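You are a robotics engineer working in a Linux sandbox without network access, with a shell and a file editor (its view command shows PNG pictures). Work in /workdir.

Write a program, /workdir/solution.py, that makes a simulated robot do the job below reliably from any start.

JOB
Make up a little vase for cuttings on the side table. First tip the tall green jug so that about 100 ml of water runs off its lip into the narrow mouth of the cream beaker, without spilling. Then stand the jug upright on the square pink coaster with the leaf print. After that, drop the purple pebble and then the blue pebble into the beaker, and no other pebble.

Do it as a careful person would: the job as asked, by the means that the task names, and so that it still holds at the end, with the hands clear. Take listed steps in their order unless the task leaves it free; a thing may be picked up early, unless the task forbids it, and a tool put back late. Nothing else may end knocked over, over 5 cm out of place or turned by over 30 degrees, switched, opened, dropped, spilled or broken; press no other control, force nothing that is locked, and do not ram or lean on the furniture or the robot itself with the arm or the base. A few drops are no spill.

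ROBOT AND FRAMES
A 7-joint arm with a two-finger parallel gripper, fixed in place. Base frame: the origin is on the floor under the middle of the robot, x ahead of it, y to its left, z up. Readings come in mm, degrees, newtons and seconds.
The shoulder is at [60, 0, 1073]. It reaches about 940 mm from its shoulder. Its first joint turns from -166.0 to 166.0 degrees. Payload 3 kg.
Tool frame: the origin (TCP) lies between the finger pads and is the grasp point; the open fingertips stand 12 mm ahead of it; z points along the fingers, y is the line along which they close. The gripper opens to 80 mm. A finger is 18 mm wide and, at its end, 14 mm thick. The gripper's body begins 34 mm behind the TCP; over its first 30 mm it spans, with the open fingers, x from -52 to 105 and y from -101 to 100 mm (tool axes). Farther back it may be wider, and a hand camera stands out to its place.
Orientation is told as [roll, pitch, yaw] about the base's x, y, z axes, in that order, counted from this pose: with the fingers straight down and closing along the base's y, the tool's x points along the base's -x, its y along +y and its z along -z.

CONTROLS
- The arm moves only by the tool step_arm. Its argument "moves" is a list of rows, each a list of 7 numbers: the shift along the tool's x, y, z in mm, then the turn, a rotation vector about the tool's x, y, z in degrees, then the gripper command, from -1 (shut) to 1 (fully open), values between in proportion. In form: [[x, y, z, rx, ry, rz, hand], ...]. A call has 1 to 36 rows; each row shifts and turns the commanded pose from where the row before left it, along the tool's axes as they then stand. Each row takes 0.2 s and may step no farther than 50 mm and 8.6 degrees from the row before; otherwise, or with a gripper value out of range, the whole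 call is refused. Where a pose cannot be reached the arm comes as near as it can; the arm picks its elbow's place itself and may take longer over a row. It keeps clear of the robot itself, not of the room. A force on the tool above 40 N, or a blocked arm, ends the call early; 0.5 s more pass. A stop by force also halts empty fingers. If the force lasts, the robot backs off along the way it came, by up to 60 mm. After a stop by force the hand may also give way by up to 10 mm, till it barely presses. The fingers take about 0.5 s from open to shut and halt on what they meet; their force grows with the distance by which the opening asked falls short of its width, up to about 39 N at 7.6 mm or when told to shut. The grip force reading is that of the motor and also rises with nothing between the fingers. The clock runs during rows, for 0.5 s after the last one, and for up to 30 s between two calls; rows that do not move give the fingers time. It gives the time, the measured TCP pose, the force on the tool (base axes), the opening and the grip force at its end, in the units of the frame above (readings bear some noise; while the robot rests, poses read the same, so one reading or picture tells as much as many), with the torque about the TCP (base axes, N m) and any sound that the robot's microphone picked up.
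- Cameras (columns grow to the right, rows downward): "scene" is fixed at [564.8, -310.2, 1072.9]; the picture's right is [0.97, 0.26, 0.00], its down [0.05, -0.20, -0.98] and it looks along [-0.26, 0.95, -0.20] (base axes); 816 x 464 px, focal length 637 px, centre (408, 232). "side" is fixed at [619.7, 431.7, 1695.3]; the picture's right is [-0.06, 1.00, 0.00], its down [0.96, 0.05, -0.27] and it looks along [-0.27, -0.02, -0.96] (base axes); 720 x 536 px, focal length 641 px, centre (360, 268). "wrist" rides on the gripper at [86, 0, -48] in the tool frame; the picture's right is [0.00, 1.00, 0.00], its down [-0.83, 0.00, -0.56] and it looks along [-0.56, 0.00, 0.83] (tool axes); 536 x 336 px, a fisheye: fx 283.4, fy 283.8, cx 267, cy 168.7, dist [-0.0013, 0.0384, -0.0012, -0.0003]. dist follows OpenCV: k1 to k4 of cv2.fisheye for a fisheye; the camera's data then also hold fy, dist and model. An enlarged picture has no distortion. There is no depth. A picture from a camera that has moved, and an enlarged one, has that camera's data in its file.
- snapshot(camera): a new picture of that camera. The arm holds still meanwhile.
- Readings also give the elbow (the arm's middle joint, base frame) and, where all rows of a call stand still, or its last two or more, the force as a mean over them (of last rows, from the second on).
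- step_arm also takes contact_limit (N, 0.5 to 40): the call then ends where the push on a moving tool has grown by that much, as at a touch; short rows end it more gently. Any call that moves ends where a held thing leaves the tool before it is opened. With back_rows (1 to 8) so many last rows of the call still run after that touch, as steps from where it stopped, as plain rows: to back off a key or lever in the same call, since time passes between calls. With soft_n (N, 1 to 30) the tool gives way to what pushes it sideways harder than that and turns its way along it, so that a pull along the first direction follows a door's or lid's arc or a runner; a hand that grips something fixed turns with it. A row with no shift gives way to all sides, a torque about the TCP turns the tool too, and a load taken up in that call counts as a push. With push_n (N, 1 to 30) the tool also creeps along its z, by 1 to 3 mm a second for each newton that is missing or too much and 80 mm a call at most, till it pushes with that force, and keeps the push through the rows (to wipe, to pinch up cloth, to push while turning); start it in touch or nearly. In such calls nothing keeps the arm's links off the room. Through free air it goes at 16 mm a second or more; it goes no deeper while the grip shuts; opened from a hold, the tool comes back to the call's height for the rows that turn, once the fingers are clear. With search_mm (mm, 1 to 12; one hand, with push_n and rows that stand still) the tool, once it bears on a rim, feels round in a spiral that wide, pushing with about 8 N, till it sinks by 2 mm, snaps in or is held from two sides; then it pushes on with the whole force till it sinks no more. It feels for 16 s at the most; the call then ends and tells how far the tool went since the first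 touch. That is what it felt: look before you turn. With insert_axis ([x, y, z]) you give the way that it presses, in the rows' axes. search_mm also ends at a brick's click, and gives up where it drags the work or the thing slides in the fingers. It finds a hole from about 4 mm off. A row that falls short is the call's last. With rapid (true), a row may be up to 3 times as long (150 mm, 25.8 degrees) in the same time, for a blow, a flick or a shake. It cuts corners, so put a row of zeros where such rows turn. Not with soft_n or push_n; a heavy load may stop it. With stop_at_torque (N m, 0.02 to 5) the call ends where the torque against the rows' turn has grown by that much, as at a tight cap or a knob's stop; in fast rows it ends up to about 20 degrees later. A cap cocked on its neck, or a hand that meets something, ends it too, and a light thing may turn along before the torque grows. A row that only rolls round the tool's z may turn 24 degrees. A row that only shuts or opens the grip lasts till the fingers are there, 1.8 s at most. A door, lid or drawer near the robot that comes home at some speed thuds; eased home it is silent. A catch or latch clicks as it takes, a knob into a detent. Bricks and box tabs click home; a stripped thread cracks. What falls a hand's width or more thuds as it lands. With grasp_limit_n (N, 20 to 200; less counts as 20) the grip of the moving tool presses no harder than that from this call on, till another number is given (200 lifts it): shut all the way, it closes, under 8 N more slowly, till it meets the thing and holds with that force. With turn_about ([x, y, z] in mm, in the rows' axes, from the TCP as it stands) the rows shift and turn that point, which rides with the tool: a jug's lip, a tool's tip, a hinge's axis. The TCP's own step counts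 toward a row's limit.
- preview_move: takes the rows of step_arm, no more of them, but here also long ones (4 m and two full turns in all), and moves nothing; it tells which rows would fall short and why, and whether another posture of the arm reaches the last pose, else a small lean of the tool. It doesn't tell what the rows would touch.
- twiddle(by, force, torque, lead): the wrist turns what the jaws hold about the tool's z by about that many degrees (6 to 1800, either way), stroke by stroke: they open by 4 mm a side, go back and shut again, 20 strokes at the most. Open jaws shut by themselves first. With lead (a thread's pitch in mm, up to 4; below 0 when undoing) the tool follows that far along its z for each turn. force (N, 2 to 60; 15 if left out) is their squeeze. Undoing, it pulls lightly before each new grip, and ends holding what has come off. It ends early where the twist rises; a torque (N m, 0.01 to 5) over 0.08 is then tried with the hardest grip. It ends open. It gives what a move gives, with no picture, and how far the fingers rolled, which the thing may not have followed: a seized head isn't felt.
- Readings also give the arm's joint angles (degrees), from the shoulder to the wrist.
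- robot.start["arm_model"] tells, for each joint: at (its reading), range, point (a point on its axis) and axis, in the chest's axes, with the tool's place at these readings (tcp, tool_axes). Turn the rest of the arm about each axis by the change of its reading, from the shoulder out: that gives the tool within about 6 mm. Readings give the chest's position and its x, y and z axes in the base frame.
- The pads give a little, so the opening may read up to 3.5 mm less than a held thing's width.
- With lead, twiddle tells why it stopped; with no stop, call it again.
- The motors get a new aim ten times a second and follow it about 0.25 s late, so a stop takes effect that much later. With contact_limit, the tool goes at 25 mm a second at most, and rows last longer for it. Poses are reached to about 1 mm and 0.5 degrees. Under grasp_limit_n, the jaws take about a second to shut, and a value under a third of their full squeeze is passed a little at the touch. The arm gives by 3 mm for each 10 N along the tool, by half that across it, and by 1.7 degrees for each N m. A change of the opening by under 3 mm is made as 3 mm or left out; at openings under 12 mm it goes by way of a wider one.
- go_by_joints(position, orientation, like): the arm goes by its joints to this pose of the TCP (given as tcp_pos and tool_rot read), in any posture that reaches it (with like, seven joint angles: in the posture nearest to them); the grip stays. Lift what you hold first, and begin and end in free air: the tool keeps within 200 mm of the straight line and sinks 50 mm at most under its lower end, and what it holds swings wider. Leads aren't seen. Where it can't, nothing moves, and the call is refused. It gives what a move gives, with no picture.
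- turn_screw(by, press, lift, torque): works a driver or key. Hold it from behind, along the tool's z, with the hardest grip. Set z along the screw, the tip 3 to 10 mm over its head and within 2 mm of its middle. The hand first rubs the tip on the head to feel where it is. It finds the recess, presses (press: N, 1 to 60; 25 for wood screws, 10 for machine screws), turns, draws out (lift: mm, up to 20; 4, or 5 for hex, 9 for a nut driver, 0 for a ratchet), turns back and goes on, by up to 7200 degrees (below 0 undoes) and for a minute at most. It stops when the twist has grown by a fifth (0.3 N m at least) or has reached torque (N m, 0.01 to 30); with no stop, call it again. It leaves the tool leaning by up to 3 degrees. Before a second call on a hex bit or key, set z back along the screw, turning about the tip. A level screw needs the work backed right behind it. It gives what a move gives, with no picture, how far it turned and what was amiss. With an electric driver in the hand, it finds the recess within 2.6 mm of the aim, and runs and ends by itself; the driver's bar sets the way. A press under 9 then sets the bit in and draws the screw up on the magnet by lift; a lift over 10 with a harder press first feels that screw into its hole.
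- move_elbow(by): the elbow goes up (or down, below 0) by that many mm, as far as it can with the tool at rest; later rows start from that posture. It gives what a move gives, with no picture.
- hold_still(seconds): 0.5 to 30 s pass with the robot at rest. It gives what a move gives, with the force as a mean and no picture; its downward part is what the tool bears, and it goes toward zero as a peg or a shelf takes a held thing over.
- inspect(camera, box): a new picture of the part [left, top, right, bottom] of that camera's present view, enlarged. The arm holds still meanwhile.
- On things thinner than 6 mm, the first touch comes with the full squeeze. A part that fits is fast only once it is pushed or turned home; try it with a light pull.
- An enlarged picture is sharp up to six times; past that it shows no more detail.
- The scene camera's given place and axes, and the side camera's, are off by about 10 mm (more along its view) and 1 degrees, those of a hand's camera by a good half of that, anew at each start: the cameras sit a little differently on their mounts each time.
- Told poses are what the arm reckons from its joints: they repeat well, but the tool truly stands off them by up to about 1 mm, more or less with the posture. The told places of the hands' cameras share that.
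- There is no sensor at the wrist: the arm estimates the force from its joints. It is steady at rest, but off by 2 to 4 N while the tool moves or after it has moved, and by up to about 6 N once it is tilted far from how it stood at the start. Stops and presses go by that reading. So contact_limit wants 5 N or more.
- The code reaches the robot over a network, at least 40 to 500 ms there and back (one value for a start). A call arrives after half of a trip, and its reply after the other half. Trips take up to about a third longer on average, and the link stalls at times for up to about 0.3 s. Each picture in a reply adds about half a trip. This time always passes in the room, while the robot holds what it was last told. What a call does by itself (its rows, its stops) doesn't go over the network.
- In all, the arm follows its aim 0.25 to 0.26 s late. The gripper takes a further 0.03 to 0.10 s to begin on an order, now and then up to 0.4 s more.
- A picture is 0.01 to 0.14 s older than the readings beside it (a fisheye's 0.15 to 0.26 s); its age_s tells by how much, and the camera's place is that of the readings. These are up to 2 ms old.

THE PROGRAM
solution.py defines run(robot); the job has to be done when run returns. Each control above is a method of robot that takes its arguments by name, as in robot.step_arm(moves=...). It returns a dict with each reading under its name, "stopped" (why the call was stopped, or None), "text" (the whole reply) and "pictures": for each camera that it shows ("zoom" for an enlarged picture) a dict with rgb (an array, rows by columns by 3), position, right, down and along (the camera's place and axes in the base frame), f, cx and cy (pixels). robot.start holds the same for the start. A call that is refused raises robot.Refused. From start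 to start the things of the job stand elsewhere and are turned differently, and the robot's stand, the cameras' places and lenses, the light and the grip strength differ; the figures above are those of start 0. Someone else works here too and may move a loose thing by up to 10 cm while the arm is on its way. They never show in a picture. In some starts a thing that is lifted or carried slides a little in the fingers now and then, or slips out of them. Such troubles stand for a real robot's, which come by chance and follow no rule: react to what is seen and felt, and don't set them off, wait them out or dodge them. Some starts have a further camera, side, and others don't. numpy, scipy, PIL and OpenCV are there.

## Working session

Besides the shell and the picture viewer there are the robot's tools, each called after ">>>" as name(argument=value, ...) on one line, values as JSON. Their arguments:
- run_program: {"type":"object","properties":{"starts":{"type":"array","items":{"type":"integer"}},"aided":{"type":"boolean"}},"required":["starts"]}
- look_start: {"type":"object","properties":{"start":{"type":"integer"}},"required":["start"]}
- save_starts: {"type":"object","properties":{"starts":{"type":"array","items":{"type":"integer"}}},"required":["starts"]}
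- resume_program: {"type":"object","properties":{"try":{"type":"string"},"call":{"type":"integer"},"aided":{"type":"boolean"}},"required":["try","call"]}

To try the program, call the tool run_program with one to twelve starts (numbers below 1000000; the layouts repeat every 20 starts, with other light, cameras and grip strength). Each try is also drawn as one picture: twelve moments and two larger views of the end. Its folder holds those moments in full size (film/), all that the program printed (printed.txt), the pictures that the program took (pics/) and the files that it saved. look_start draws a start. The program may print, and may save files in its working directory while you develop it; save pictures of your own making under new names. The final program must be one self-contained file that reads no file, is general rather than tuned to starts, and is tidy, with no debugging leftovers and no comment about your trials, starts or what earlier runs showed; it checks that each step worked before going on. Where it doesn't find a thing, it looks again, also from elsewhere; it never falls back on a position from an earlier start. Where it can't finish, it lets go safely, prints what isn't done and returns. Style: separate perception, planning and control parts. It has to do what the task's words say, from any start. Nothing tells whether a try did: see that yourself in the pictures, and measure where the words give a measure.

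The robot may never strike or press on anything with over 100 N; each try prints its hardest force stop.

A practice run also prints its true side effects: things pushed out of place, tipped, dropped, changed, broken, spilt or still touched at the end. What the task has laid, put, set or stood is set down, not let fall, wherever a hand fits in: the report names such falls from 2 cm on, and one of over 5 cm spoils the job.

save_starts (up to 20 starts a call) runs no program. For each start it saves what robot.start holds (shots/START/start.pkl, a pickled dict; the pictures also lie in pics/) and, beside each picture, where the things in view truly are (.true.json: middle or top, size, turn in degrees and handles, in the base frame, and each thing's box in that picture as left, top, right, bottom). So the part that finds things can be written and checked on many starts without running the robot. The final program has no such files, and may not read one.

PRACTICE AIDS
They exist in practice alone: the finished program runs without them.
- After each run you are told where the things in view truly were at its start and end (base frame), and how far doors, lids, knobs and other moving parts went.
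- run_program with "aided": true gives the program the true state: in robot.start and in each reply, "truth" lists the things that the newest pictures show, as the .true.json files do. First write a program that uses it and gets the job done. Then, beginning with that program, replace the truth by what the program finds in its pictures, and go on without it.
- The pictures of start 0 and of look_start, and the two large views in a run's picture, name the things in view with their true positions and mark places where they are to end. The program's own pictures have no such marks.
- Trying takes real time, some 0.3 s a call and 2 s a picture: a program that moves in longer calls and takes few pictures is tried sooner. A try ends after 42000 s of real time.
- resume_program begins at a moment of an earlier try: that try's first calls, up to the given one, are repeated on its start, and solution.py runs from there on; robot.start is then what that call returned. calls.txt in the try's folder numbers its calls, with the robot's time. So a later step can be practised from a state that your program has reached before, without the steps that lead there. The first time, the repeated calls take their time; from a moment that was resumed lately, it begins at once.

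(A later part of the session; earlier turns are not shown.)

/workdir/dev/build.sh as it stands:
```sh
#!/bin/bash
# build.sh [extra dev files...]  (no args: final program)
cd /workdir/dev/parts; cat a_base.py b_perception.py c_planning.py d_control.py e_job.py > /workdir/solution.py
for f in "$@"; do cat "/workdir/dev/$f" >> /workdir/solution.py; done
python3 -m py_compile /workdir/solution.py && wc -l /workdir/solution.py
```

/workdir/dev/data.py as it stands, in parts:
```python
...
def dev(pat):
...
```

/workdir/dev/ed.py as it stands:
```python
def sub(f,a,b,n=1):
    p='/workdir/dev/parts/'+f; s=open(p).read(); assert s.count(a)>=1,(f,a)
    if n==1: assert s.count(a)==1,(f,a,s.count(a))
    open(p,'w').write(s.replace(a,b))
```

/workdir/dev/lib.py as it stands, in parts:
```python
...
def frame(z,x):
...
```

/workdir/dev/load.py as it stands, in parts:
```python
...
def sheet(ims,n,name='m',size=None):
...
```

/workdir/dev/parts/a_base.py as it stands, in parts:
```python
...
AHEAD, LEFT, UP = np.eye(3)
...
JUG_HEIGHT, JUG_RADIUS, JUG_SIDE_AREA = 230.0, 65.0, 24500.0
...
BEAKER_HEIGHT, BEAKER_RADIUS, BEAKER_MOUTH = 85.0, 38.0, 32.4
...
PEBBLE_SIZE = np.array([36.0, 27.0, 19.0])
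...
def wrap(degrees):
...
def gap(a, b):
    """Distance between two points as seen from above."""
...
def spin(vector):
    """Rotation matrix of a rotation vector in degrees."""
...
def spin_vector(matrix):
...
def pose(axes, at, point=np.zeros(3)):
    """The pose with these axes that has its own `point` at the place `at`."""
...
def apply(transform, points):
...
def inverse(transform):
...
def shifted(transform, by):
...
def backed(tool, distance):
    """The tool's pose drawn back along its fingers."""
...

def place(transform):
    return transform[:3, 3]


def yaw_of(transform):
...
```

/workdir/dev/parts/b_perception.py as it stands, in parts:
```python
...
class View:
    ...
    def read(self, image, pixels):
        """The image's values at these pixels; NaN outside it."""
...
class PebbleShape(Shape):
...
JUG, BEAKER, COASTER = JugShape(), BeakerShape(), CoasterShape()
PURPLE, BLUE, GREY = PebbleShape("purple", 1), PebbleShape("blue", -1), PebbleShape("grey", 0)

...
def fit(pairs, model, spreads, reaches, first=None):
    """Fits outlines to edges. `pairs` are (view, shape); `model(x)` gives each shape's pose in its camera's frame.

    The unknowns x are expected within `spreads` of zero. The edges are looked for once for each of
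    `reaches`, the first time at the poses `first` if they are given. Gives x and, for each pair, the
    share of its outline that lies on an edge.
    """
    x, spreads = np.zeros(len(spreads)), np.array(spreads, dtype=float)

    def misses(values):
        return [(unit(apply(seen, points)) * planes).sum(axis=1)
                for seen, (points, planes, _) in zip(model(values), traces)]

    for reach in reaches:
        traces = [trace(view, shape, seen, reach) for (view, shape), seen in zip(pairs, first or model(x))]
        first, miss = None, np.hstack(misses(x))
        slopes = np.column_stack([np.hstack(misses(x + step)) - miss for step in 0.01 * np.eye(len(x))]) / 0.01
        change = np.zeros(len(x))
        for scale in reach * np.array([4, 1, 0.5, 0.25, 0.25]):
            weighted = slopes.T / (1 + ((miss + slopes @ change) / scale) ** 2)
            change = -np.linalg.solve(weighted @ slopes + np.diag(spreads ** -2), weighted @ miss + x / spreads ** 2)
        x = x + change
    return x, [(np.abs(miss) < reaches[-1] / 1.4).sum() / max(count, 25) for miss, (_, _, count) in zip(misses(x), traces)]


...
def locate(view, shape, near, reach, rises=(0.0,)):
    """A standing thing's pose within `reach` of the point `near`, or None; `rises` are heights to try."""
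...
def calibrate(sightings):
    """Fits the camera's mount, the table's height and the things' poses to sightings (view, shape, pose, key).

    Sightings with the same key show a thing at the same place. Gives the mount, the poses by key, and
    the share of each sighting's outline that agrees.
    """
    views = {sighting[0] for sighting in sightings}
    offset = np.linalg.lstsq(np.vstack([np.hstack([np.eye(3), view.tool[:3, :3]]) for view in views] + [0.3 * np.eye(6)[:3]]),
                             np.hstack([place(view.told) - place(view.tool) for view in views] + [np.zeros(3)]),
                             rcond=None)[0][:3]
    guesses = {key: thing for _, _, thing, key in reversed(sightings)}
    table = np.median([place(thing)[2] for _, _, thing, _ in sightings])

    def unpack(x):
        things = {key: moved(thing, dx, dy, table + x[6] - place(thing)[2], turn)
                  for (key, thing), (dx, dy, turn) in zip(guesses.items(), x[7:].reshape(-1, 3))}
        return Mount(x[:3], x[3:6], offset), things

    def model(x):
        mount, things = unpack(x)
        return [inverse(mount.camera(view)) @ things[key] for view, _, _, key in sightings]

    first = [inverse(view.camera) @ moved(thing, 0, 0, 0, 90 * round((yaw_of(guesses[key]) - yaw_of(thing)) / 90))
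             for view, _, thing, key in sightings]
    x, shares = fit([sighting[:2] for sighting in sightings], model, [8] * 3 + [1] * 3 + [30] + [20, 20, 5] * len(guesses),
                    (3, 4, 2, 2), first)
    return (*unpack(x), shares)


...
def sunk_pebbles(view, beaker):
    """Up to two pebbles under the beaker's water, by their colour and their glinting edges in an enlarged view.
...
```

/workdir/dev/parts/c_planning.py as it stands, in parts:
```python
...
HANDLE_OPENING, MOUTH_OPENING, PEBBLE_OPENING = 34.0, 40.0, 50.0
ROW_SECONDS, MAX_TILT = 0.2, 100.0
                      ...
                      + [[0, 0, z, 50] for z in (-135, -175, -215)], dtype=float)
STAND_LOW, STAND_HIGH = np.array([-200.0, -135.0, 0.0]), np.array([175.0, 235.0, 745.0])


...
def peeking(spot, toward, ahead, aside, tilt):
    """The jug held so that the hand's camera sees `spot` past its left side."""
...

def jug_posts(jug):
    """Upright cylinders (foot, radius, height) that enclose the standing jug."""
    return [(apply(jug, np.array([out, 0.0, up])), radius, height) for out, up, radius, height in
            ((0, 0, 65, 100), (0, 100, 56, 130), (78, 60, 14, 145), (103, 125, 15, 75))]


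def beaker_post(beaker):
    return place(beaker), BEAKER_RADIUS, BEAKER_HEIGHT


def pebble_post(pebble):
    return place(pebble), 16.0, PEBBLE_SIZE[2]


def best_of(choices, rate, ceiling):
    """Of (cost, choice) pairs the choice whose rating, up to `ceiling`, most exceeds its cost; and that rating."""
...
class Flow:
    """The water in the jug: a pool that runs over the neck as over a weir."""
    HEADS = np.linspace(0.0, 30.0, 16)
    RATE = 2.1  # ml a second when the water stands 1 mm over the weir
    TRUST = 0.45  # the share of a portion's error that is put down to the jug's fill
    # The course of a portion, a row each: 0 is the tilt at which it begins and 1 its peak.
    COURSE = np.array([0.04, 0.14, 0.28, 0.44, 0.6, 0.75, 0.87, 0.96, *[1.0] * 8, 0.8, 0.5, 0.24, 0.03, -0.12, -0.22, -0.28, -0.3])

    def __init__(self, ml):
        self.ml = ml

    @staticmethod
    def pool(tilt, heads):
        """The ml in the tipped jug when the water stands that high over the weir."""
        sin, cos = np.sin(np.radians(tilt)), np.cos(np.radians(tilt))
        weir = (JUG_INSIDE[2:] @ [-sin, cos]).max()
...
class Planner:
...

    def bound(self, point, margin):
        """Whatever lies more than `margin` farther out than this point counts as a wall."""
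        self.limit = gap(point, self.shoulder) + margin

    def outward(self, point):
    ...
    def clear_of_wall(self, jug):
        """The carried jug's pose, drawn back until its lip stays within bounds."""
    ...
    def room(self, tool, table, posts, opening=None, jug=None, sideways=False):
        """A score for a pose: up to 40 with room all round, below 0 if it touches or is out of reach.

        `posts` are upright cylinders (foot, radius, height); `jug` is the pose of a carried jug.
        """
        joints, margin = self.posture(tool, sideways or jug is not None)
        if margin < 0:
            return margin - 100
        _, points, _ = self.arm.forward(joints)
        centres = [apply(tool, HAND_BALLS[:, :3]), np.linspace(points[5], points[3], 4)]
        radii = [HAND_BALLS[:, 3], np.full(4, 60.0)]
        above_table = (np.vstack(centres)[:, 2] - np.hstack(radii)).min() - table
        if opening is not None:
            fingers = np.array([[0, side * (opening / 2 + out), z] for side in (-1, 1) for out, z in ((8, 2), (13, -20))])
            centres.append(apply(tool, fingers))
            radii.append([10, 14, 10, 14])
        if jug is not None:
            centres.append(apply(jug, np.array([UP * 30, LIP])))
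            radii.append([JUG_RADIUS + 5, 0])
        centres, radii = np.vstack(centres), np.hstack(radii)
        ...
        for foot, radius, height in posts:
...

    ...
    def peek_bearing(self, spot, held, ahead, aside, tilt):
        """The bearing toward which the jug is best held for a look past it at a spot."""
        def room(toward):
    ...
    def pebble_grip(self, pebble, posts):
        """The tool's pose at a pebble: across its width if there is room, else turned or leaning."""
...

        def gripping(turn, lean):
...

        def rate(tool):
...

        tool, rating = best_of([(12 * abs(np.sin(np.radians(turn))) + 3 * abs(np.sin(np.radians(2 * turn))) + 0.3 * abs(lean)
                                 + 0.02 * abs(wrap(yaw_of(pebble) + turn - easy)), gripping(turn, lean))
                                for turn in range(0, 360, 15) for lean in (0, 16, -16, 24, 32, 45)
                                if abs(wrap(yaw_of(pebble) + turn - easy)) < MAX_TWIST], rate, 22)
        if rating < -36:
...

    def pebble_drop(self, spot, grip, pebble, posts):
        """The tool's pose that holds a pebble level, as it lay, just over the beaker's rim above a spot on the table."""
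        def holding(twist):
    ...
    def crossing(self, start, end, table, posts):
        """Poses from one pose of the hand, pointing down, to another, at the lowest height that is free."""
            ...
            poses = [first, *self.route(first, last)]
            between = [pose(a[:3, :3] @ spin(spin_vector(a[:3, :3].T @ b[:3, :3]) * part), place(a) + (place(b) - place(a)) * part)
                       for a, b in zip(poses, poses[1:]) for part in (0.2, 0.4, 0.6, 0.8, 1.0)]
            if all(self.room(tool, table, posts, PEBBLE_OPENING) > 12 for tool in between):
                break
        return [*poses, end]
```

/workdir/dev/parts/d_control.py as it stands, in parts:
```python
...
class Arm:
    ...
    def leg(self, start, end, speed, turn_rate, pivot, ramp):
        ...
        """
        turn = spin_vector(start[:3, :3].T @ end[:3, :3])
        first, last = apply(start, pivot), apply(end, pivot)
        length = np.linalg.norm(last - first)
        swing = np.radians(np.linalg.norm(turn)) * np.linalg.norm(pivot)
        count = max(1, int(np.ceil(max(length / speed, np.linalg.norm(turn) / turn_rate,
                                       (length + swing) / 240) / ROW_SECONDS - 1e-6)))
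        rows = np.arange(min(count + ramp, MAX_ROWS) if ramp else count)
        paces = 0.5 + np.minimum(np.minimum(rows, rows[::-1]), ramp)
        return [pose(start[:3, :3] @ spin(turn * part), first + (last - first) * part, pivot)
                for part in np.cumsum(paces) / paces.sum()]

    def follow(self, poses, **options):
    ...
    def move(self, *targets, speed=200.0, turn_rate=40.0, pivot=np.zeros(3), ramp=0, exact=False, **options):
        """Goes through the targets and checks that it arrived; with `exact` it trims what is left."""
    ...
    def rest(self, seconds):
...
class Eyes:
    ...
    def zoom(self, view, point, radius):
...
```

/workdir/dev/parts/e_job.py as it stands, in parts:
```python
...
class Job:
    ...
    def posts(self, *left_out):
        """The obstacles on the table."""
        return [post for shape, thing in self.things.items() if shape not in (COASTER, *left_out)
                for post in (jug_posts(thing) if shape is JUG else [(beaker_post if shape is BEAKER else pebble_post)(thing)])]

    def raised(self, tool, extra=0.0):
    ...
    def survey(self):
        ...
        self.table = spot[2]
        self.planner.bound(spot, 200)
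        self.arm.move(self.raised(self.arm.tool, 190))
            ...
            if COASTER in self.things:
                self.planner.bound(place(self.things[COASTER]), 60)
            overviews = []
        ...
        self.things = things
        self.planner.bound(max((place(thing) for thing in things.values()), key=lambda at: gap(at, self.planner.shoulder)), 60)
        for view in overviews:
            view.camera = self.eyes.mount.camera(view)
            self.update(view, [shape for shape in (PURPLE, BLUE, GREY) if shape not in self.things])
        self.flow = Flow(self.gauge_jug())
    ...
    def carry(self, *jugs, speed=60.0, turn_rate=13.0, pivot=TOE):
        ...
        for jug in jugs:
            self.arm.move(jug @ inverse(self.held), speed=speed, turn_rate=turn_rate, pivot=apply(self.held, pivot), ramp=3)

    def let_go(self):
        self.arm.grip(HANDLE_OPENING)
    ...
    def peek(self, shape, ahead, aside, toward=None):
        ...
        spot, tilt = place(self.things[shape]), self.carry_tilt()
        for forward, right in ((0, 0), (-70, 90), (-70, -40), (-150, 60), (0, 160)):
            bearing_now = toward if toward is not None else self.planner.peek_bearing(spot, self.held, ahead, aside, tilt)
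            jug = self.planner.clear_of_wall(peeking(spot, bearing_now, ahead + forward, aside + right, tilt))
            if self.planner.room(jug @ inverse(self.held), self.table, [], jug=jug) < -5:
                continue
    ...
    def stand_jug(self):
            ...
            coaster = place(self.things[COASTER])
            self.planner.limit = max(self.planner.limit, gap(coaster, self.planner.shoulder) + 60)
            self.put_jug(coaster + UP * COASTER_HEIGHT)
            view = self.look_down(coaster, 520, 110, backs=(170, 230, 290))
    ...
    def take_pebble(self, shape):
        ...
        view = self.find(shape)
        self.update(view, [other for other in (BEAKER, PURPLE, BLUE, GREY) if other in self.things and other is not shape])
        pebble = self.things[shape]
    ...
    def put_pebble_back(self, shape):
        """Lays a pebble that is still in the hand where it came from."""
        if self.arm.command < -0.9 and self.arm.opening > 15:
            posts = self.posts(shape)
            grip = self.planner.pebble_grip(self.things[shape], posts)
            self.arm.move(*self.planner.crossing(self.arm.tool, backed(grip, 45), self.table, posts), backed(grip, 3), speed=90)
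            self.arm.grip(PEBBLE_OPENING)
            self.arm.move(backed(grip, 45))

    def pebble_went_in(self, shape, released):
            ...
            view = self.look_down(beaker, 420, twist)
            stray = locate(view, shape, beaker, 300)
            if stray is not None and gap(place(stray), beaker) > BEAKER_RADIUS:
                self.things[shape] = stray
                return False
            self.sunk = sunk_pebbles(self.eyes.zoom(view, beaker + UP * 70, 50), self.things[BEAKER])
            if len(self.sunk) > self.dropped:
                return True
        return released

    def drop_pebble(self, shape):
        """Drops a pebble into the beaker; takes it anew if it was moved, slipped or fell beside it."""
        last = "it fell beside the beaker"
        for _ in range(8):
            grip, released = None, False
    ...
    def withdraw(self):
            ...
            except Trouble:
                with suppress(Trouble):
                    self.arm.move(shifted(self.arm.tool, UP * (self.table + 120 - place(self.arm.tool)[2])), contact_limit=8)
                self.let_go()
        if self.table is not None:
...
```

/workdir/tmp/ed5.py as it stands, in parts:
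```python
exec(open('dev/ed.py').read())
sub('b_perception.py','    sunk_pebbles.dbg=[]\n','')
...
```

```bash
cd /workdir; cat > tmp/ed6.py <<'EOF'
exec(open('dev/ed.py').read())
sub('b_perception.py','''    return x, [(np.abs(miss) < reaches[-1] / 1.4).sum() / max(count, 25) for miss, (_, _, count) in zip(misses(x), traces)]
''','''    hits = [(np.abs(miss) < reaches[-1] / 1.4).sum() for miss in misses(x)]
    return x, [hit / max(count, 25) for hit, (_, _, count) in zip(hits, traces)]
''')
sub('b_perception.py','''    offset = np.linalg.lstsq(np.vstack([np.hstack([np.eye(3), view.tool[:3, :3]]) for view in views] + [0.3 * np.eye(6)[:3]]),
                             np.hstack([place(view.told) - place(view.tool) for view in views] + [np.zeros(3)]),
                             rcond=None)[0][:3]
''','''    terms = np.vstack([np.hstack([np.eye(3), view.tool[:3, :3]]) for view in views] + [0.3 * np.eye(6)[:3]])
    apart = np.hstack([place(view.told) - place(view.tool) for view in views] + [np.zeros(3)])
    offset = np.linalg.lstsq(terms, apart, rcond=None)[0][:3]
''')
sub('b_perception.py','''    x, shares = fit([sighting[:2] for sighting in sightings], model, [8] * 3 + [1] * 3 + [30] + [20, 20, 5] * len(guesses),
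                    (3, 4, 2, 2), first)
''','''    spreads = [8] * 3 + [1] * 3 + [30] + [20, 20, 5] * len(guesses)
    x, shares = fit([sighting[:2] for sighting in sightings], model, spreads, (3, 4, 2, 2), first)
''')
sub('c_planning.py','''0.87, 0.96, *[1.0] * 8, 0.8, 0.5,''','''0.87, 0.96, *[1.0] * 8,
                       0.8, 0.5,''')
sub('c_planning.py','''            fingers = np.array([[0, side * (opening / 2 + out), z] for side in (-1, 1) for out, z in ((8, 2), (13, -20))])
            centres.append(apply(tool, fingers))
''','''            fingers = [[0, side * (opening / 2 + out), z] for side in (-1, 1) for out, z in ((8, 2), (13, -20))]
            centres.append(apply(tool, np.array(fingers)))
''')
sub('c_planning.py','''        tool, rating = best_of([(12 * abs(np.sin(np.radians(turn))) + 3 * abs(np.sin(np.radians(2 * turn))) + 0.3 * abs(lean)
                                 + 0.02 * abs(wrap(yaw_of(pebble) + turn - easy)), gripping(turn, lean))
                                for turn in range(0, 360, 15) for lean in (0, 16, -16, 24, 32, 45)
''','''        def cost(turn, lean):
            lengthwise, askew = np.abs(np.sin(np.radians([turn, 2 * turn])))
            return 12 * lengthwise + 3 * askew + 0.3 * abs(lean) + 0.02 * abs(wrap(yaw_of(pebble) + turn - easy))

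        tool, rating = best_of([(cost(turn, lean), gripping(turn, lean))
                                for turn in range(0, 360, 15) for lean in (0, 16, -16, 24, 32, 45)
''')
sub('c_planning.py','''        """The tool's pose that holds a pebble level, as it lay, just over the beaker's rim above a spot on the table."""''','''        """The tool's pose that holds a pebble level, as it lay, at the height of the beaker's rim over a spot."""''')
sub('c_planning.py','''            between = [pose(a[:3, :3] @ spin(spin_vector(a[:3, :3].T @ b[:3, :3]) * part), place(a) + (place(b) - place(a)) * part)
                       for a, b in zip(poses, poses[1:]) for part in (0.2, 0.4, 0.6, 0.8, 1.0)]
            if all(self.room(tool, table, posts, PEBBLE_OPENING) > 12 for tool in between):
''','''            way = [between(a, b, part) for a, b in zip(poses, poses[1:]) for part in (0.2, 0.4, 0.6, 0.8, 1.0)]
            if all(self.room(tool, table, posts, PEBBLE_OPENING) > 12 for tool in way):
''')
sub('a_base.py','''def place(transform):''','''def between(start, end, part, pivot=np.zeros(3)):
    """The pose a part of the way from one pose to another, on which its point `pivot` goes straight."""
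    turn = spin_vector(start[:3, :3].T @ end[:3, :3])
    return pose(start[:3, :3] @ spin(turn * part), apply(start, pivot) * (1 - part) + apply(end, pivot) * part, pivot)


def place(transform):''')
sub('d_control.py','''        turn = spin_vector(start[:3, :3].T @ end[:3, :3])
        first, last = apply(start, pivot), apply(end, pivot)
        length = np.linalg.norm(last - first)
        swing = np.radians(np.linalg.norm(turn)) * np.linalg.norm(pivot)
        count = max(1, int(np.ceil(max(length / speed, np.linalg.norm(turn) / turn_rate,
                                       (length + swing) / 240) / ROW_SECONDS - 1e-6)))
''','''        turn = np.linalg.norm(spin_vector(start[:3, :3].T @ end[:3, :3]))
        length = np.linalg.norm(apply(end, pivot) - apply(start, pivot))
        swing = np.radians(turn) * np.linalg.norm(pivot)
        seconds = max(length / speed, turn / turn_rate, (length + swing) / 240)
        count = max(1, int(np.ceil(seconds / ROW_SECONDS - 1e-6)))
''')
sub('d_control.py','''        return [pose(start[:3, :3] @ spin(turn * part), first + (last - first) * part, pivot)
                for part in np.cumsum(paces) / paces.sum()]
''','''        return [between(start, end, part, pivot) for part in np.cumsum(paces) / paces.sum()]
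''')
sub('c_planning.py','''def jug_posts(jug):
    """Upright cylinders (foot, radius, height) that enclose the standing jug."""
    return [(apply(jug, np.array([out, 0.0, up])), radius, height) for out, up, radius, height in
            ((0, 0, 65, 100), (0, 100, 56, 130), (78, 60, 14, 145), (103, 125, 15, 75))]


def beaker_post(beaker):
    return place(beaker), BEAKER_RADIUS, BEAKER_HEIGHT


def pebble_post(pebble):
    return place(pebble), 16.0, PEBBLE_SIZE[2]
''','''def posts_round(shape, thing):
    """Upright cylinders (foot, radius, height) that enclose a standing thing."""
    return [(apply(thing, np.array([out, 0.0, up])), radius, height) for out, up, radius, height in POSTS[shape]]
''')
sub('c_planning.py','''STAND_LOW, STAND_HIGH = np.array([-200.0, -135.0, 0.0]), np.array([175.0, 235.0, 745.0])
''','''# The corners of a box round the robot's stand.
STAND_LOW, STAND_HIGH = np.array([-200.0, -135.0, 0.0]), np.array([175.0, 235.0, 745.0])
# Upright cylinders (x and z of the foot, radius, height) that enclose each thing, in its own frame.
POSTS = {JUG: [(0, 0, JUG_RADIUS, 100), (0, 100, 56, 130), (78, 60, 14, 145), (103, 125, 15, 75)],
         BEAKER: [(0, 0, BEAKER_RADIUS, BEAKER_HEIGHT)], COASTER: [],
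         **{pebble: [(0, 0, 16, PEBBLE_SIZE[2])] for pebble in PEBBLES}}
''')
sub('b_perception.py','PURPLE, BLUE, GREY = PebbleShape','PEBBLES = PURPLE, BLUE, GREY = PebbleShape')
sub('e_job.py','''        return [post for shape, thing in self.things.items() if shape not in (COASTER, *left_out)
                for post in (jug_posts(thing) if shape is JUG else [(beaker_post if shape is BEAKER else pebble_post)(thing)])]
''','''        return [post for shape, thing in self.things.items() if shape not in left_out
                for post in posts_round(shape, thing)]
''')
sub('e_job.py','''        self.planner.bound(max((place(thing) for thing in things.values()), key=lambda at: gap(at, self.planner.shoulder)), 60)
''','''        self.planner.bound([place(thing) for thing in things.values()], 60)
''')
sub('e_job.py','self.planner.bound(spot, 200)','self.planner.bound([spot], 200)')
sub('e_job.py','self.planner.bound(place(self.things[COASTER]), 60)','self.planner.bound([place(self.things[COASTER])], 60)')
sub('e_job.py','''            self.planner.limit = max(self.planner.limit, gap(coaster, self.planner.shoulder) + 60)
''','''            self.planner.bound([place(self.things[shape]) for shape in (JUG, BEAKER, COASTER)], 60)
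''')
sub('c_planning.py','''    def bound(self, point, margin):
        """Whatever lies more than `margin` farther out than this point counts as a wall."""
        self.limit = gap(point, self.shoulder) + margin
''','''    def bound(self, points, margin):
        """Whatever lies more than `margin` farther out than these points counts as a wall."""
        self.limit = max(gap(point, self.shoulder) for point in points) + margin
''')
sub('e_job.py','[shape for shape in (PURPLE, BLUE, GREY) if shape not in self.things]','[shape for shape in PEBBLES if shape not in self.things]')
sub('e_job.py','''            self.arm.move(jug @ inverse(self.held), speed=speed, turn_rate=turn_rate, pivot=apply(self.held, pivot), ramp=3)
''','''            self.arm.move(jug @ inverse(self.held), speed=speed, turn_rate=turn_rate,
                          pivot=apply(self.held, pivot), ramp=3)
''')
sub('e_job.py','''        for forward, right in ((0, 0), (-70, 90), (-70, -40), (-150, 60), (0, 160)):
            bearing_now = toward if toward is not None else self.planner.peek_bearing(spot, self.held, ahead, aside, tilt)
            jug = self.planner.clear_of_wall(peeking(spot, bearing_now, ahead + forward, aside + right, tilt))
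''','''        if toward is None:
            toward = self.planner.peek_bearing(spot, self.held, ahead, aside, tilt)
        for forward, right in ((0, 0), (-70, 90), (-70, -40), (-150, 60), (0, 160)):
            jug = self.planner.clear_of_wall(peeking(spot, toward, ahead + forward, aside + right, tilt))
''')
sub('e_job.py','[other for other in (BEAKER, PURPLE, BLUE, GREY) if other in self.things and other is not shape]','[other for other in self.things if other not in (shape, JUG, COASTER)]')
sub('e_job.py','''        if self.arm.command < -0.9 and self.arm.opening > 15:
            posts = self.posts(shape)
            grip = self.planner.pebble_grip(self.things[shape], posts)
            self.arm.move(*self.planner.crossing(self.arm.tool, backed(grip, 45), self.table, posts), backed(grip, 3), speed=90)
            self.arm.grip(PEBBLE_OPENING)
            self.arm.move(backed(grip, 45))
''','''        arm, posts = self.arm, self.posts(shape)
        arm.rest(0.5)
        if arm.command < -0.9 and arm.opening > 15:
            grip = self.planner.pebble_grip(self.things[shape], posts)
            with suppress(Trouble):
                arm.move(*self.planner.crossing(arm.tool, backed(grip, 45), self.table, posts), speed=90)
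                arm.move(backed(grip, 3), contact_limit=10)
            arm.grip(PEBBLE_OPENING)
            arm.move(backed(arm.tool, 45))
''')
sub('e_job.py','''                with suppress(Trouble):
                    self.arm.move(shifted(self.arm.tool, UP * (self.table + 120 - place(self.arm.tool)[2])), contact_limit=8)
''','''                height = place(self.arm.tool)[2] - self.table
                with suppress(Trouble):
                    self.arm.move(shifted(self.arm.tool, UP * (120 - height)), contact_limit=8)
''')
sub('e_job.py','''            stray = locate(view, shape, beaker, 300)
            if stray is not None and gap(place(stray), beaker) > BEAKER_RADIUS:
                self.things[shape] = stray
                return False
            self.sunk = sunk_pebbles(self.eyes.zoom(view, beaker + UP * 70, 50), self.things[BEAKER])
            if len(self.sunk) > self.dropped:
                return True
''','''            self.sunk = sunk_pebbles(self.eyes.zoom(view, beaker + UP * 70, 50), self.things[BEAKER])
            shows = len(self.sunk) > self.dropped
            stray = None if shows and released else locate(view, shape, beaker, 300)
            if stray is not None and gap(place(stray), beaker) > BEAKER_RADIUS:
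                self.things[shape] = stray
                return False
            if shows:
                return True
''')
EOF
python3 tmp/ed6.py; dev/build.sh; awk 'length>120{print substr(FILENAME,11,1) FNR": "$0}' dev/parts/[a-e]*.py; cat > tmp/lint.py <<'EOF'
import ast,builtins,collections,re
src=open('/workdir/solution.py').read(); t=ast.parse(src)
defs=set()
for n in ast.walk(t):
    if isinstance(n,(ast.FunctionDef,ast.ClassDef)): defs.add(n.name)
    elif isinstance(n,ast.Name) and isinstance(n.ctx,ast.Store): defs.add(n.id)
    elif isinstance(n,ast.arg): defs.add(n.arg)
    elif isinstance(n,ast.alias): defs.add((n.asname or n.name).split('.')[0])
    elif isinstance(n,ast.ExceptHandler) and n.name: defs.add(n.name)
print('undefined',{n.id for n in ast.walk(t) if isinstance(n,ast.Name) and n.id not in defs and not hasattr(builtins,n.id)})
c=collections.Counter(re.findall(r'\w+',src)); print('once',[d for d in defs if c[d]==1])
EOF
python3 tmp/lint.py; sed -n '/^1[12][0-9] /p' runs/054_start43/calls.txt | tr '\n' ';' | cut -c1-600
```

```text
1625 /workdir/solution.py
undefined set()
once ['GREY']
110 167.6 s snapshot;111 174.0 s step_arm;112 175.1 s hold_still;113 175.2 s snapshot;114 176.7 s step_arm;115 177.8 s hold_still;116 177.9 s snapshot;117 180.0 s step_arm;118 181.8 s step_arm;119 183.0 s step_arm;120 183.6 s step_arm;121 186.7 s step_arm;122 187.7 s hold_still;123 187.8 s snapshot;124 190.9 s step_arm;125 192.0 s hold_still;126 192.1 s snapshot;127 193.6 s step_arm;128 194.8 s hold_still;129 194.8 s snapshot;
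```

```bash
cd /workdir; dev/build.sh parts/z_dev.py
```

```text
1670 /workdir/solution.py
```

>>> run_program(starts=[301,302,306,310,312,313,314,315,316,319,323,331])

```text
start 301: the program ran to its end; ended at 288 s after 162 calls; force stops 0; side effects: none; picture: runs/055_start301/film.png
truly, at the start (base frame, mm): enamel jug middle [553.0, 357.0, 805.0], turned 115.0 degrees; stoneware beaker middle [458.0, 571.0, 732.0], turned -119.0 degrees; printed coaster middle [608.0, 614.0, 692.0], turned 57.0 degrees; polished pebble middle [387.0, 375.0, 699.0], turned -173.0 degrees; polished pebble middle [450.0, 461.0, 699.0], turned 169.0 degrees
truly, at the end (base frame, mm): enamel jug middle [597.0, 592.0, 810.0], turned 152.0 degrees; stoneware beaker middle [458.0, 571.0, 732.0], turned -119.0 degrees; printed coaster middle [608.0, 614.0, 692.0], turned 57.0 degrees; polished pebble middle [453.0, 569.0, 703.0], turned -134.0 degrees; polished pebble middle [443.0, 561.0, 721.0], turned 113.0 degrees; polished pebble middle [503.0, 644.0, 699.0], turned -135.0 degrees; side table middle [531.0, 489.0, 347.0], turned -135.0 degrees
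fill 245 6; lvl 0; pour 245 72 82.2 90.3; lvl 61; pour 176 39 84.5 90.6; lvl 96; The beaker holds about 96 ml.
in 1 [([-5, -2], 1)]; in 1 [([-6, -3], 1)]; The job is done.
t 288.3 F 35.8

start 302: the program ran to its end; ended at 263 s after 154 calls; force stops 0; side effects: spilled 92 ml or g; something was spilt; picture: runs/055_start302/film.png
truly, at the start (base frame, mm): enamel jug middle [546.0, 364.0, 805.0], turned 135.0 degrees; stoneware beaker middle [451.0, 486.0, 732.0], turned 99.0 degrees; printed coaster middle [657.0, 520.0, 692.0], turned -28.0 degrees; polished pebble middle [386.0, 407.0, 699.0], turned -89.0 degrees; polished pebble middle [352.0, 460.0, 699.0], turned -138.0 degrees
truly, at the end (base frame, mm): enamel jug middle [642.0, 499.0, 810.0], turned 145.0 degrees; stoneware beaker middle [451.0, 486.0, 732.0], turned 99.0 degrees; printed coaster middle [657.0, 520.0, 692.0], turned -28.0 degrees; polished pebble middle [441.0, 486.0, 703.0], turned -43.0 degrees; polished pebble middle [468.0, 488.0, 710.0], turned -73.0 degrees; polished pebble middle [494.0, 623.0, 699.0], turned -135.0 degrees; side table middle [523.0, 467.0, 347.0], turned -135.0 degrees
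fill 261 6; lvl 0; pour 261 72 81.5 89.5; lvl 70; pour 189 30 84.1 89.6; lvl 93; The beaker holds about 93 ml.
in 1 [([-5, 10], 1)]; in 1 [([16, 2], 0), ([-14, 3], 1)]; The job is done.
t 263.3 F 21.3

start 306: the program ran to its end; ended at 266 s after 168 calls; force stops 0; side effects: spilled 33 ml or g; something was spilt; picture: runs/055_start306/film.png
truly, at the start (base frame, mm): enamel jug middle [526.0, 425.0, 805.0], turned -47.0 degrees; stoneware beaker middle [344.0, 610.0, 732.0], turned -142.0 degrees; printed coaster middle [594.0, 675.0, 692.0], turned -6.0 degrees; polished pebble middle [462.0, 540.0, 699.0], turned 3.0 degrees; polished pebble middle [384.0, 529.0, 699.0], turned 82.0 degrees
truly, at the end (base frame, mm): enamel jug middle [585.0, 650.0, 810.0], turned 155.0 degrees; stoneware beaker middle [344.0, 609.0, 732.0], turned -142.0 degrees; printed coaster middle [594.0, 675.0, 692.0], turned -6.0 degrees; polished pebble middle [346.0, 597.0, 703.0], turned 27.0 degrees; polished pebble middle [338.0, 619.0, 711.0], turned 76.0 degrees; polished pebble middle [469.0, 719.0, 699.0], turned -135.0 degrees
fill 250 6; lvl 0; pour 250 72 81.7 89.8; lvl 84; pour 175 16 85.2 89.6; lvl 104; The beaker holds about 104 ml.
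in 1 [([2, -12], 1)]; in 1 [([3, -12], 1), ([-6, 8], 1)]; The job is done.
t 265.9 F 44.6

start 310: the program ran to its end; ended at 666 s after 340 calls; force stops 0; side effects: my stone on the floor; picture: runs/055_start310/film.png
truly, at the start (base frame, mm): enamel jug middle [495.0, 254.0, 805.0], turned 135.0 degrees; stoneware beaker middle [366.0, 310.0, 732.0], turned -39.0 degrees; printed coaster middle [665.0, 375.0, 692.0], turned -6.0 degrees; polished pebble middle [419.0, 148.0, 699.0], turned -76.0 degrees; polished pebble middle [246.0, 327.0, 699.0], turned -93.0 degrees
truly, at the end (base frame, mm): enamel jug middle [646.0, 355.0, 810.0], turned 133.0 degrees; stoneware beaker middle [366.0, 310.0, 732.0], turned -39.0 degrees; printed coaster middle [665.0, 375.0, 692.0], turned -6.0 degrees; polished pebble middle [364.0, 310.0, 703.0], turned -52.0 degrees; polished pebble middle [156.0, 326.0, 14.0], turned -98.0 degrees
fill 211 6; lvl 0; pour 211 72 82.6 90.8; lvl 28; pour 164 72 82.4 90.9; lvl 47; pour 139 53 85.0 92.2; lvl 75; pour 111 25 84.8 90.1; lvl 76; REGRIP [ 0.1 -2.7 -0.1]; lvl 76; pour 118 24 87.0 92.2; lvl 91; The beaker holds about 91 ml.
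in 1 [([-4, 2], 0), ([10, -4], 0)]; STOP drop_pebble/take_pebble/move/follow/drive 465.9 stopped in row 3: the held thing left the tool; the commanded pose is now the measured one
trouble@ drop_pebble/take_pebble/move/follow/drive 466 stopped in row 3: the held thing left the tool; the commanded pose is 
trouble@ drop_pebble/take_pebble/find 490 the blue pebble is not to be seen
trouble@ drop_pebble/take_pebble/find 519 the blue pebble is not to be seen
trouble@ drop_pebble/take_pebble/find 547 the blue pebble is not to be seen
trouble@ drop_pebble/take_pebble/find 576 the blue pebble is not to be seen
trouble@ drop_pebble/take_pebble/find 605 the blue pebble is not to be seen
trouble@ drop_pebble/take_pebble/find 633 the blue pebble is not to be seen
trouble@ drop_pebble/take_pebble/find 662 the blue pebble is not to be seen
trouble@ drop_pebble 664 the blue pebble is not to be seen
Stopped: the blue pebble is not to be seen. Not done: drop the blue pebble into the beaker.
t 665.4 F 22.7

start 312: the program ran to its end; ended at 226 s after 154 calls; force stops 0; side effects: none; picture: runs/055_start312/film.png
truly, at the start (base frame, mm): enamel jug middle [625.0, 455.0, 805.0], turned 135.0 degrees; stoneware beaker middle [415.0, 571.0, 732.0], turned -165.0 degrees; printed coaster middle [701.0, 600.0, 692.0], turned 51.0 degrees; polished pebble middle [520.0, 658.0, 699.0], turned 49.0 degrees; polished pebble middle [555.0, 548.0, 699.0], turned 15.0 degrees
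truly, at the end (base frame, mm): enamel jug middle [688.0, 577.0, 810.0], turned 147.0 degrees; stoneware beaker middle [415.0, 571.0, 732.0], turned -165.0 degrees; printed coaster middle [701.0, 600.0, 692.0], turned 51.0 degrees; polished pebble middle [410.0, 565.0, 703.0], turned 47.0 degrees; polished pebble middle [423.0, 582.0, 715.0], turned 24.0 degrees; polished pebble middle [573.0, 714.0, 699.0], turned -135.0 degrees; side table middle [601.0, 559.0, 347.0], turned -135.0 degrees
fill 252 6; lvl 0; pour 252 72 80.7 88.8; lvl 32; pour 204 68 83.0 91.0; lvl 95; The beaker holds about 95 ml.
in 1 [([-4, -6], 1)]; in 1 [([-4, -6], 1), ([7, 13], 1)]; The job is done.
t 226.3 F 25.3

start 313: the program ran to its end; ended at 277 s after 169 calls; force stops 0; side effects: none; picture: runs/055_start313/film.png
truly, at the start (base frame, mm): enamel jug middle [674.0, 271.0, 805.0], turned -40.0 degrees; stoneware beaker middle [496.0, 408.0, 732.0], turned -67.0 degrees; printed coaster middle [731.0, 529.0, 692.0], turned 141.0 degrees; polished pebble middle [530.0, 289.0, 699.0], turned -83.0 degrees; polished pebble middle [595.0, 396.0, 699.0], turned -140.0 degrees
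truly, at the end (base frame, mm): enamel jug middle [715.0, 507.0, 810.0], turned 143.0 degrees; stoneware beaker middle [496.0, 408.0, 732.0], turned -67.0 degrees; printed coaster middle [731.0, 529.0, 692.0], turned 141.0 degrees; polished pebble middle [500.0, 414.0, 703.0], turned -60.0 degrees; polished pebble middle [481.0, 404.0, 712.0], turned -98.0 degrees; polished pebble middle [616.0, 572.0, 699.0], turned -135.0 degrees; side table middle [644.0, 416.0, 347.0], turned -135.0 degrees
fill 213 6; lvl 0; pour 213 72 83.1 91.3; lvl 54; pour 151 46 86.2 92.9; lvl 102; The beaker holds about 102 ml.
in 1 [([1, 5], 1)]; in 1 [([6, 6], 0), ([-14, -4], 0)]; The job is done.
t 277.3 F 37.7

start 314: the program ran to its end; ended at 244 s after 152 calls; force stops 0; side effects: none; picture: runs/055_start314/film.png
truly, at the start (base frame, mm): enamel jug middle [532.0, 436.0, 805.0], turned -45.0 degrees; stoneware beaker middle [455.0, 583.0, 732.0], turned -3.0 degrees; printed coaster middle [698.0, 593.0, 692.0], turned -133.0 degrees; polished pebble middle [365.0, 447.0, 699.0], turned 32.0 degrees; polished pebble middle [324.0, 585.0, 699.0], turned 119.0 degrees
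truly, at the end (base frame, mm): enamel jug middle [681.0, 569.0, 810.0], turned 146.0 degrees; stoneware beaker middle [455.0, 583.0, 732.0], turned -3.0 degrees; printed coaster middle [698.0, 593.0, 692.0], turned -133.0 degrees; polished pebble middle [460.0, 571.0, 703.0], turned 32.0 degrees; polished pebble middle [447.0, 590.0, 711.0], turned 89.0 degrees; polished pebble middle [477.0, 711.0, 699.0], turned -135.0 degrees; side table middle [505.0, 556.0, 347.0], turned -135.0 degrees
fill 257 6; lvl 0; pour 257 72 81.4 89.5; lvl 90; The beaker holds about 90 ml.
in 1 [([1, -6], 1)]; in 1 [([-8, 8], 1), ([4, -11], 1)]; The job is done.
t 243.9 F 42.4

start 315: the program ran to its end; ended at 404 s after 205 calls; force stops 0; side effects: none; picture: runs/055_start315/film.png
truly, at the start (base frame, mm): enamel jug middle [509.0, 268.0, 805.0], turned 135.0 degrees; stoneware beaker middle [445.0, 385.0, 732.0], turned 125.0 degrees; printed coaster middle [656.0, 365.0, 692.0], turned -130.0 degrees; polished pebble middle [354.0, 344.0, 699.0], turned -15.0 degrees; polished pebble middle [301.0, 402.0, 699.0], turned -56.0 degrees
truly, at the end (base frame, mm): enamel jug middle [637.0, 346.0, 810.0], turned 134.0 degrees; stoneware beaker middle [445.0, 385.0, 732.0], turned 125.0 degrees; printed coaster middle [656.0, 365.0, 692.0], turned -130.0 degrees; polished pebble middle [448.0, 384.0, 703.0], turned 6.0 degrees; polished pebble middle [445.0, 400.0, 721.0], turned -73.0 degrees; polished pebble middle [457.0, 527.0, 699.0], turned -135.0 degrees; side table middle [485.0, 372.0, 347.0], turned -135.0 degrees
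fill 209 6; lvl 0; pour 209 72 82.6 90.9; lvl 49; REGRIP [ 2.   2.6 -1.2]; lvl 49; pour 155 51 86.0 93.0; lvl 98; The beaker holds about 98 ml.
in 1 [([4, -2], 1)]; in 1 [([0, 14], 1), ([4, -2], 1)]; The job is done.
t 404.2 F 26.6

start 316: the program ran to its end; ended at 342 s after 179 calls; force stops 0; side effects: none; picture: runs/055_start316/film.png
truly, at the start (base frame, mm): enamel jug middle [600.0, 267.0, 805.0], turned -28.0 degrees; stoneware beaker middle [475.0, 475.0, 732.0], turned -136.0 degrees; printed coaster middle [731.0, 479.0, 692.0], turned -179.0 degrees; polished pebble middle [573.0, 422.0, 699.0], turned 61.0 degrees; polished pebble middle [369.0, 397.0, 699.0], turned -68.0 degrees
truly, at the end (base frame, mm): enamel jug middle [714.0, 459.0, 810.0], turned 141.0 degrees; stoneware beaker middle [475.0, 475.0, 732.0], turned -136.0 degrees; printed coaster middle [731.0, 479.0, 692.0], turned -179.0 degrees; polished pebble middle [477.0, 473.0, 703.0], turned 85.0 degrees; polished pebble middle [463.0, 494.0, 721.0], turned 34.0 degrees; polished pebble middle [569.0, 568.0, 699.0], turned -135.0 degrees
fill 239 6; lvl 0; pour 239 72 82.5 90.7; lvl 88; pour 157 12 85.9 89.9; lvl 104; The beaker holds about 104 ml.
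in 1 [([2, -2], 1)]; trouble@ drop_pebble/take_pebble/pebble_in_place 298 the blue pebble is not where it was
in 1 [([2, -2], 1), ([-7, 18], 1)]; The job is done.
t 342.3 F 30.5

start 319: the program ran to its end; ended at 124 s after 81 calls; force stops 0; side effects: none; picture: runs/055_start319/film.png
truly, at the start (base frame, mm): enamel jug middle [532.0, 382.0, 805.0], turned -38.0 degrees; stoneware beaker middle [438.0, 528.0, 732.0], turned -150.0 degrees; printed coaster middle [602.0, 607.0, 692.0], turned -16.0 degrees; polished pebble middle [294.0, 544.0, 699.0], turned -109.0 degrees; polished pebble middle [324.0, 424.0, 699.0], turned 173.0 degrees
truly, at the end (base frame, mm): enamel jug middle [474.0, 274.0, 805.0], turned 171.0 degrees; stoneware beaker middle [438.0, 528.0, 732.0], turned -150.0 degrees; printed coaster middle [602.0, 607.0, 692.0], turned -16.0 degrees; polished pebble middle [294.0, 544.0, 699.0], turned -109.0 degrees; polished pebble middle [324.0, 424.0, 699.0], turned 173.0 degrees
fill 261 6; lvl 0; REGRIP [ 0.4 -7.3 -0.8]; trouble@ pour/_regrip/regrip/put_jug/check_hold 116 the jug is not safely in the hand
Stopped: the jug is not safely in the hand. Not done: pour about 100 ml into the beaker; stand the jug on the coaster; drop the purple pebble into the beaker; drop the blue pebble into the beaker.
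trouble@ withdraw/check_hold 118 the jug is not safely in the hand
STOP withdraw/move/follow/drive 119.4 stopped in row 1: the force on the tool changed by as much as was asked; the commanded pos
trouble@ withdraw/move/follow/drive 119 stopped in row 1: the force on the tool changed by as much as was aske
t 123.9 F 21.1

start 323: the program ran to its end; ended at 219 s after 155 calls; force stops 0; side effects: none; picture: runs/055_start323/film.png
truly, at the start (base frame, mm): enamel jug middle [693.0, -5.0, 805.0], turned 90.0 degrees; stoneware beaker middle [743.0, 200.0, 732.0], turned -44.0 degrees; printed coaster middle [887.0, 135.0, 692.0], turned -87.0 degrees; polished pebble middle [649.0, 95.0, 699.0], turned -22.0 degrees; polished pebble middle [640.0, 220.0, 699.0], turned 23.0 degrees
truly, at the end (base frame, mm): enamel jug middle [863.0, 124.0, 810.0], turned 114.0 degrees; stoneware beaker middle [743.0, 200.0, 732.0], turned -44.0 degrees; printed coaster middle [887.0, 135.0, 692.0], turned -87.0 degrees; polished pebble middle [751.0, 188.0, 707.0], turned 137.0 degrees; polished pebble middle [728.0, 210.0, 709.0], turned 106.0 degrees; polished pebble middle [840.0, 215.0, 699.0], turned -180.0 degrees; clip tuner button middle [1020.0, 478.0, 1008.0], slid to -0.0 (shut 0.0, open 3.0); side table middle [750.0, 85.0, 347.0], turned 180.0 degrees
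truly, parts that move: clip tuner button slides from 0 (shut) to 3 (open) mm: -0 at the start, -0 to -0 on the way, -0 at the end
fill 238 6; lvl 0; pour 238 72 82.4 90.5; lvl 83; pour 161 17 85.9 90.3; lvl 104; The beaker holds about 104 ml.
in 1 [([17, -8], 0)]; in 1 [([6, -11], 1), ([-16, 12], 1)]; The job is done.
t 219.0 F 45.7

start 331: the program ran to its end; ended at 235 s after 151 calls; force stops 0; side effects: none; picture: runs/055_start331/film.png
truly, at the start (base frame, mm): enamel jug middle [511.0, 386.0, 805.0], turned -131.0 degrees; stoneware beaker middle [399.0, 522.0, 732.0], turned -167.0 degrees; printed coaster middle [618.0, 570.0, 692.0], turned -70.0 degrees; polished pebble middle [478.0, 580.0, 699.0], turned -137.0 degrees; polished pebble middle [310.0, 435.0, 699.0], turned 71.0 degrees
truly, at the end (base frame, mm): enamel jug middle [611.0, 542.0, 810.0], turned 166.0 degrees; stoneware beaker middle [399.0, 522.0, 732.0], turned -167.0 degrees; printed coaster middle [618.0, 570.0, 692.0], turned -70.0 degrees; polished pebble middle [404.0, 526.0, 703.0], turned -126.0 degrees; polished pebble middle [413.0, 512.0, 717.0], turned 76.0 degrees; polished pebble middle [451.0, 662.0, 699.0], turned -135.0 degrees; side table middle [479.0, 507.0, 347.0], turned -135.0 degrees
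fill 271 6; lvl 0; pour 271 72 81.5 89.6; lvl 95; The beaker holds about 95 ml.
in 1 [([5, 4], 1)]; in 1 [([15, -9], 1), ([4, 4], 1)]; The job is done.
t 234.7 F 44.4
```

```bash
cd /workdir; cat > tmp/v7.py <<'EOF'
exec(open('dev/load.py').read())
ims=[]
for s in (302,306):
    L,N=dev('055_start%d'%s)[s]
    Z=[i for i,e in enumerate(L) if e['tag'].endswith('pebble_went_in/zoom')]
    for i in Z:
        e=L[i-2]; print(s,e['tag'],place(e['tool'])-place(e['things']['cream beaker']),round(yaw_of(e['tool'])),round(np.degrees(np.arcsin(e['tool'][2,0]))),e['opening'])
        ims.append(cv2.resize(e['pic']['rgb'][136:336,168:368],(300,300),interpolation=cv2.INTER_CUBIC))
        ims.append(cv2.resize(L[i]['pic']['rgb'],(300,300),interpolation=cv2.INTER_AREA))
sheet(ims,4)
EOF
python3 tmp/v7.py
```

```text
302 drop_pebble/release_pebble [  0.4  -1.1 103.2] -88 -16 25.6
302 drop_pebble/release_pebble [ -6.    9.3 102.8] -142 -16 25.6
306 drop_pebble/release_pebble [  0.1   0.  101.1] -3 0 25.8
306 drop_pebble/release_pebble [  2.8 -12.4 102.9] -87 -16 25.2
```

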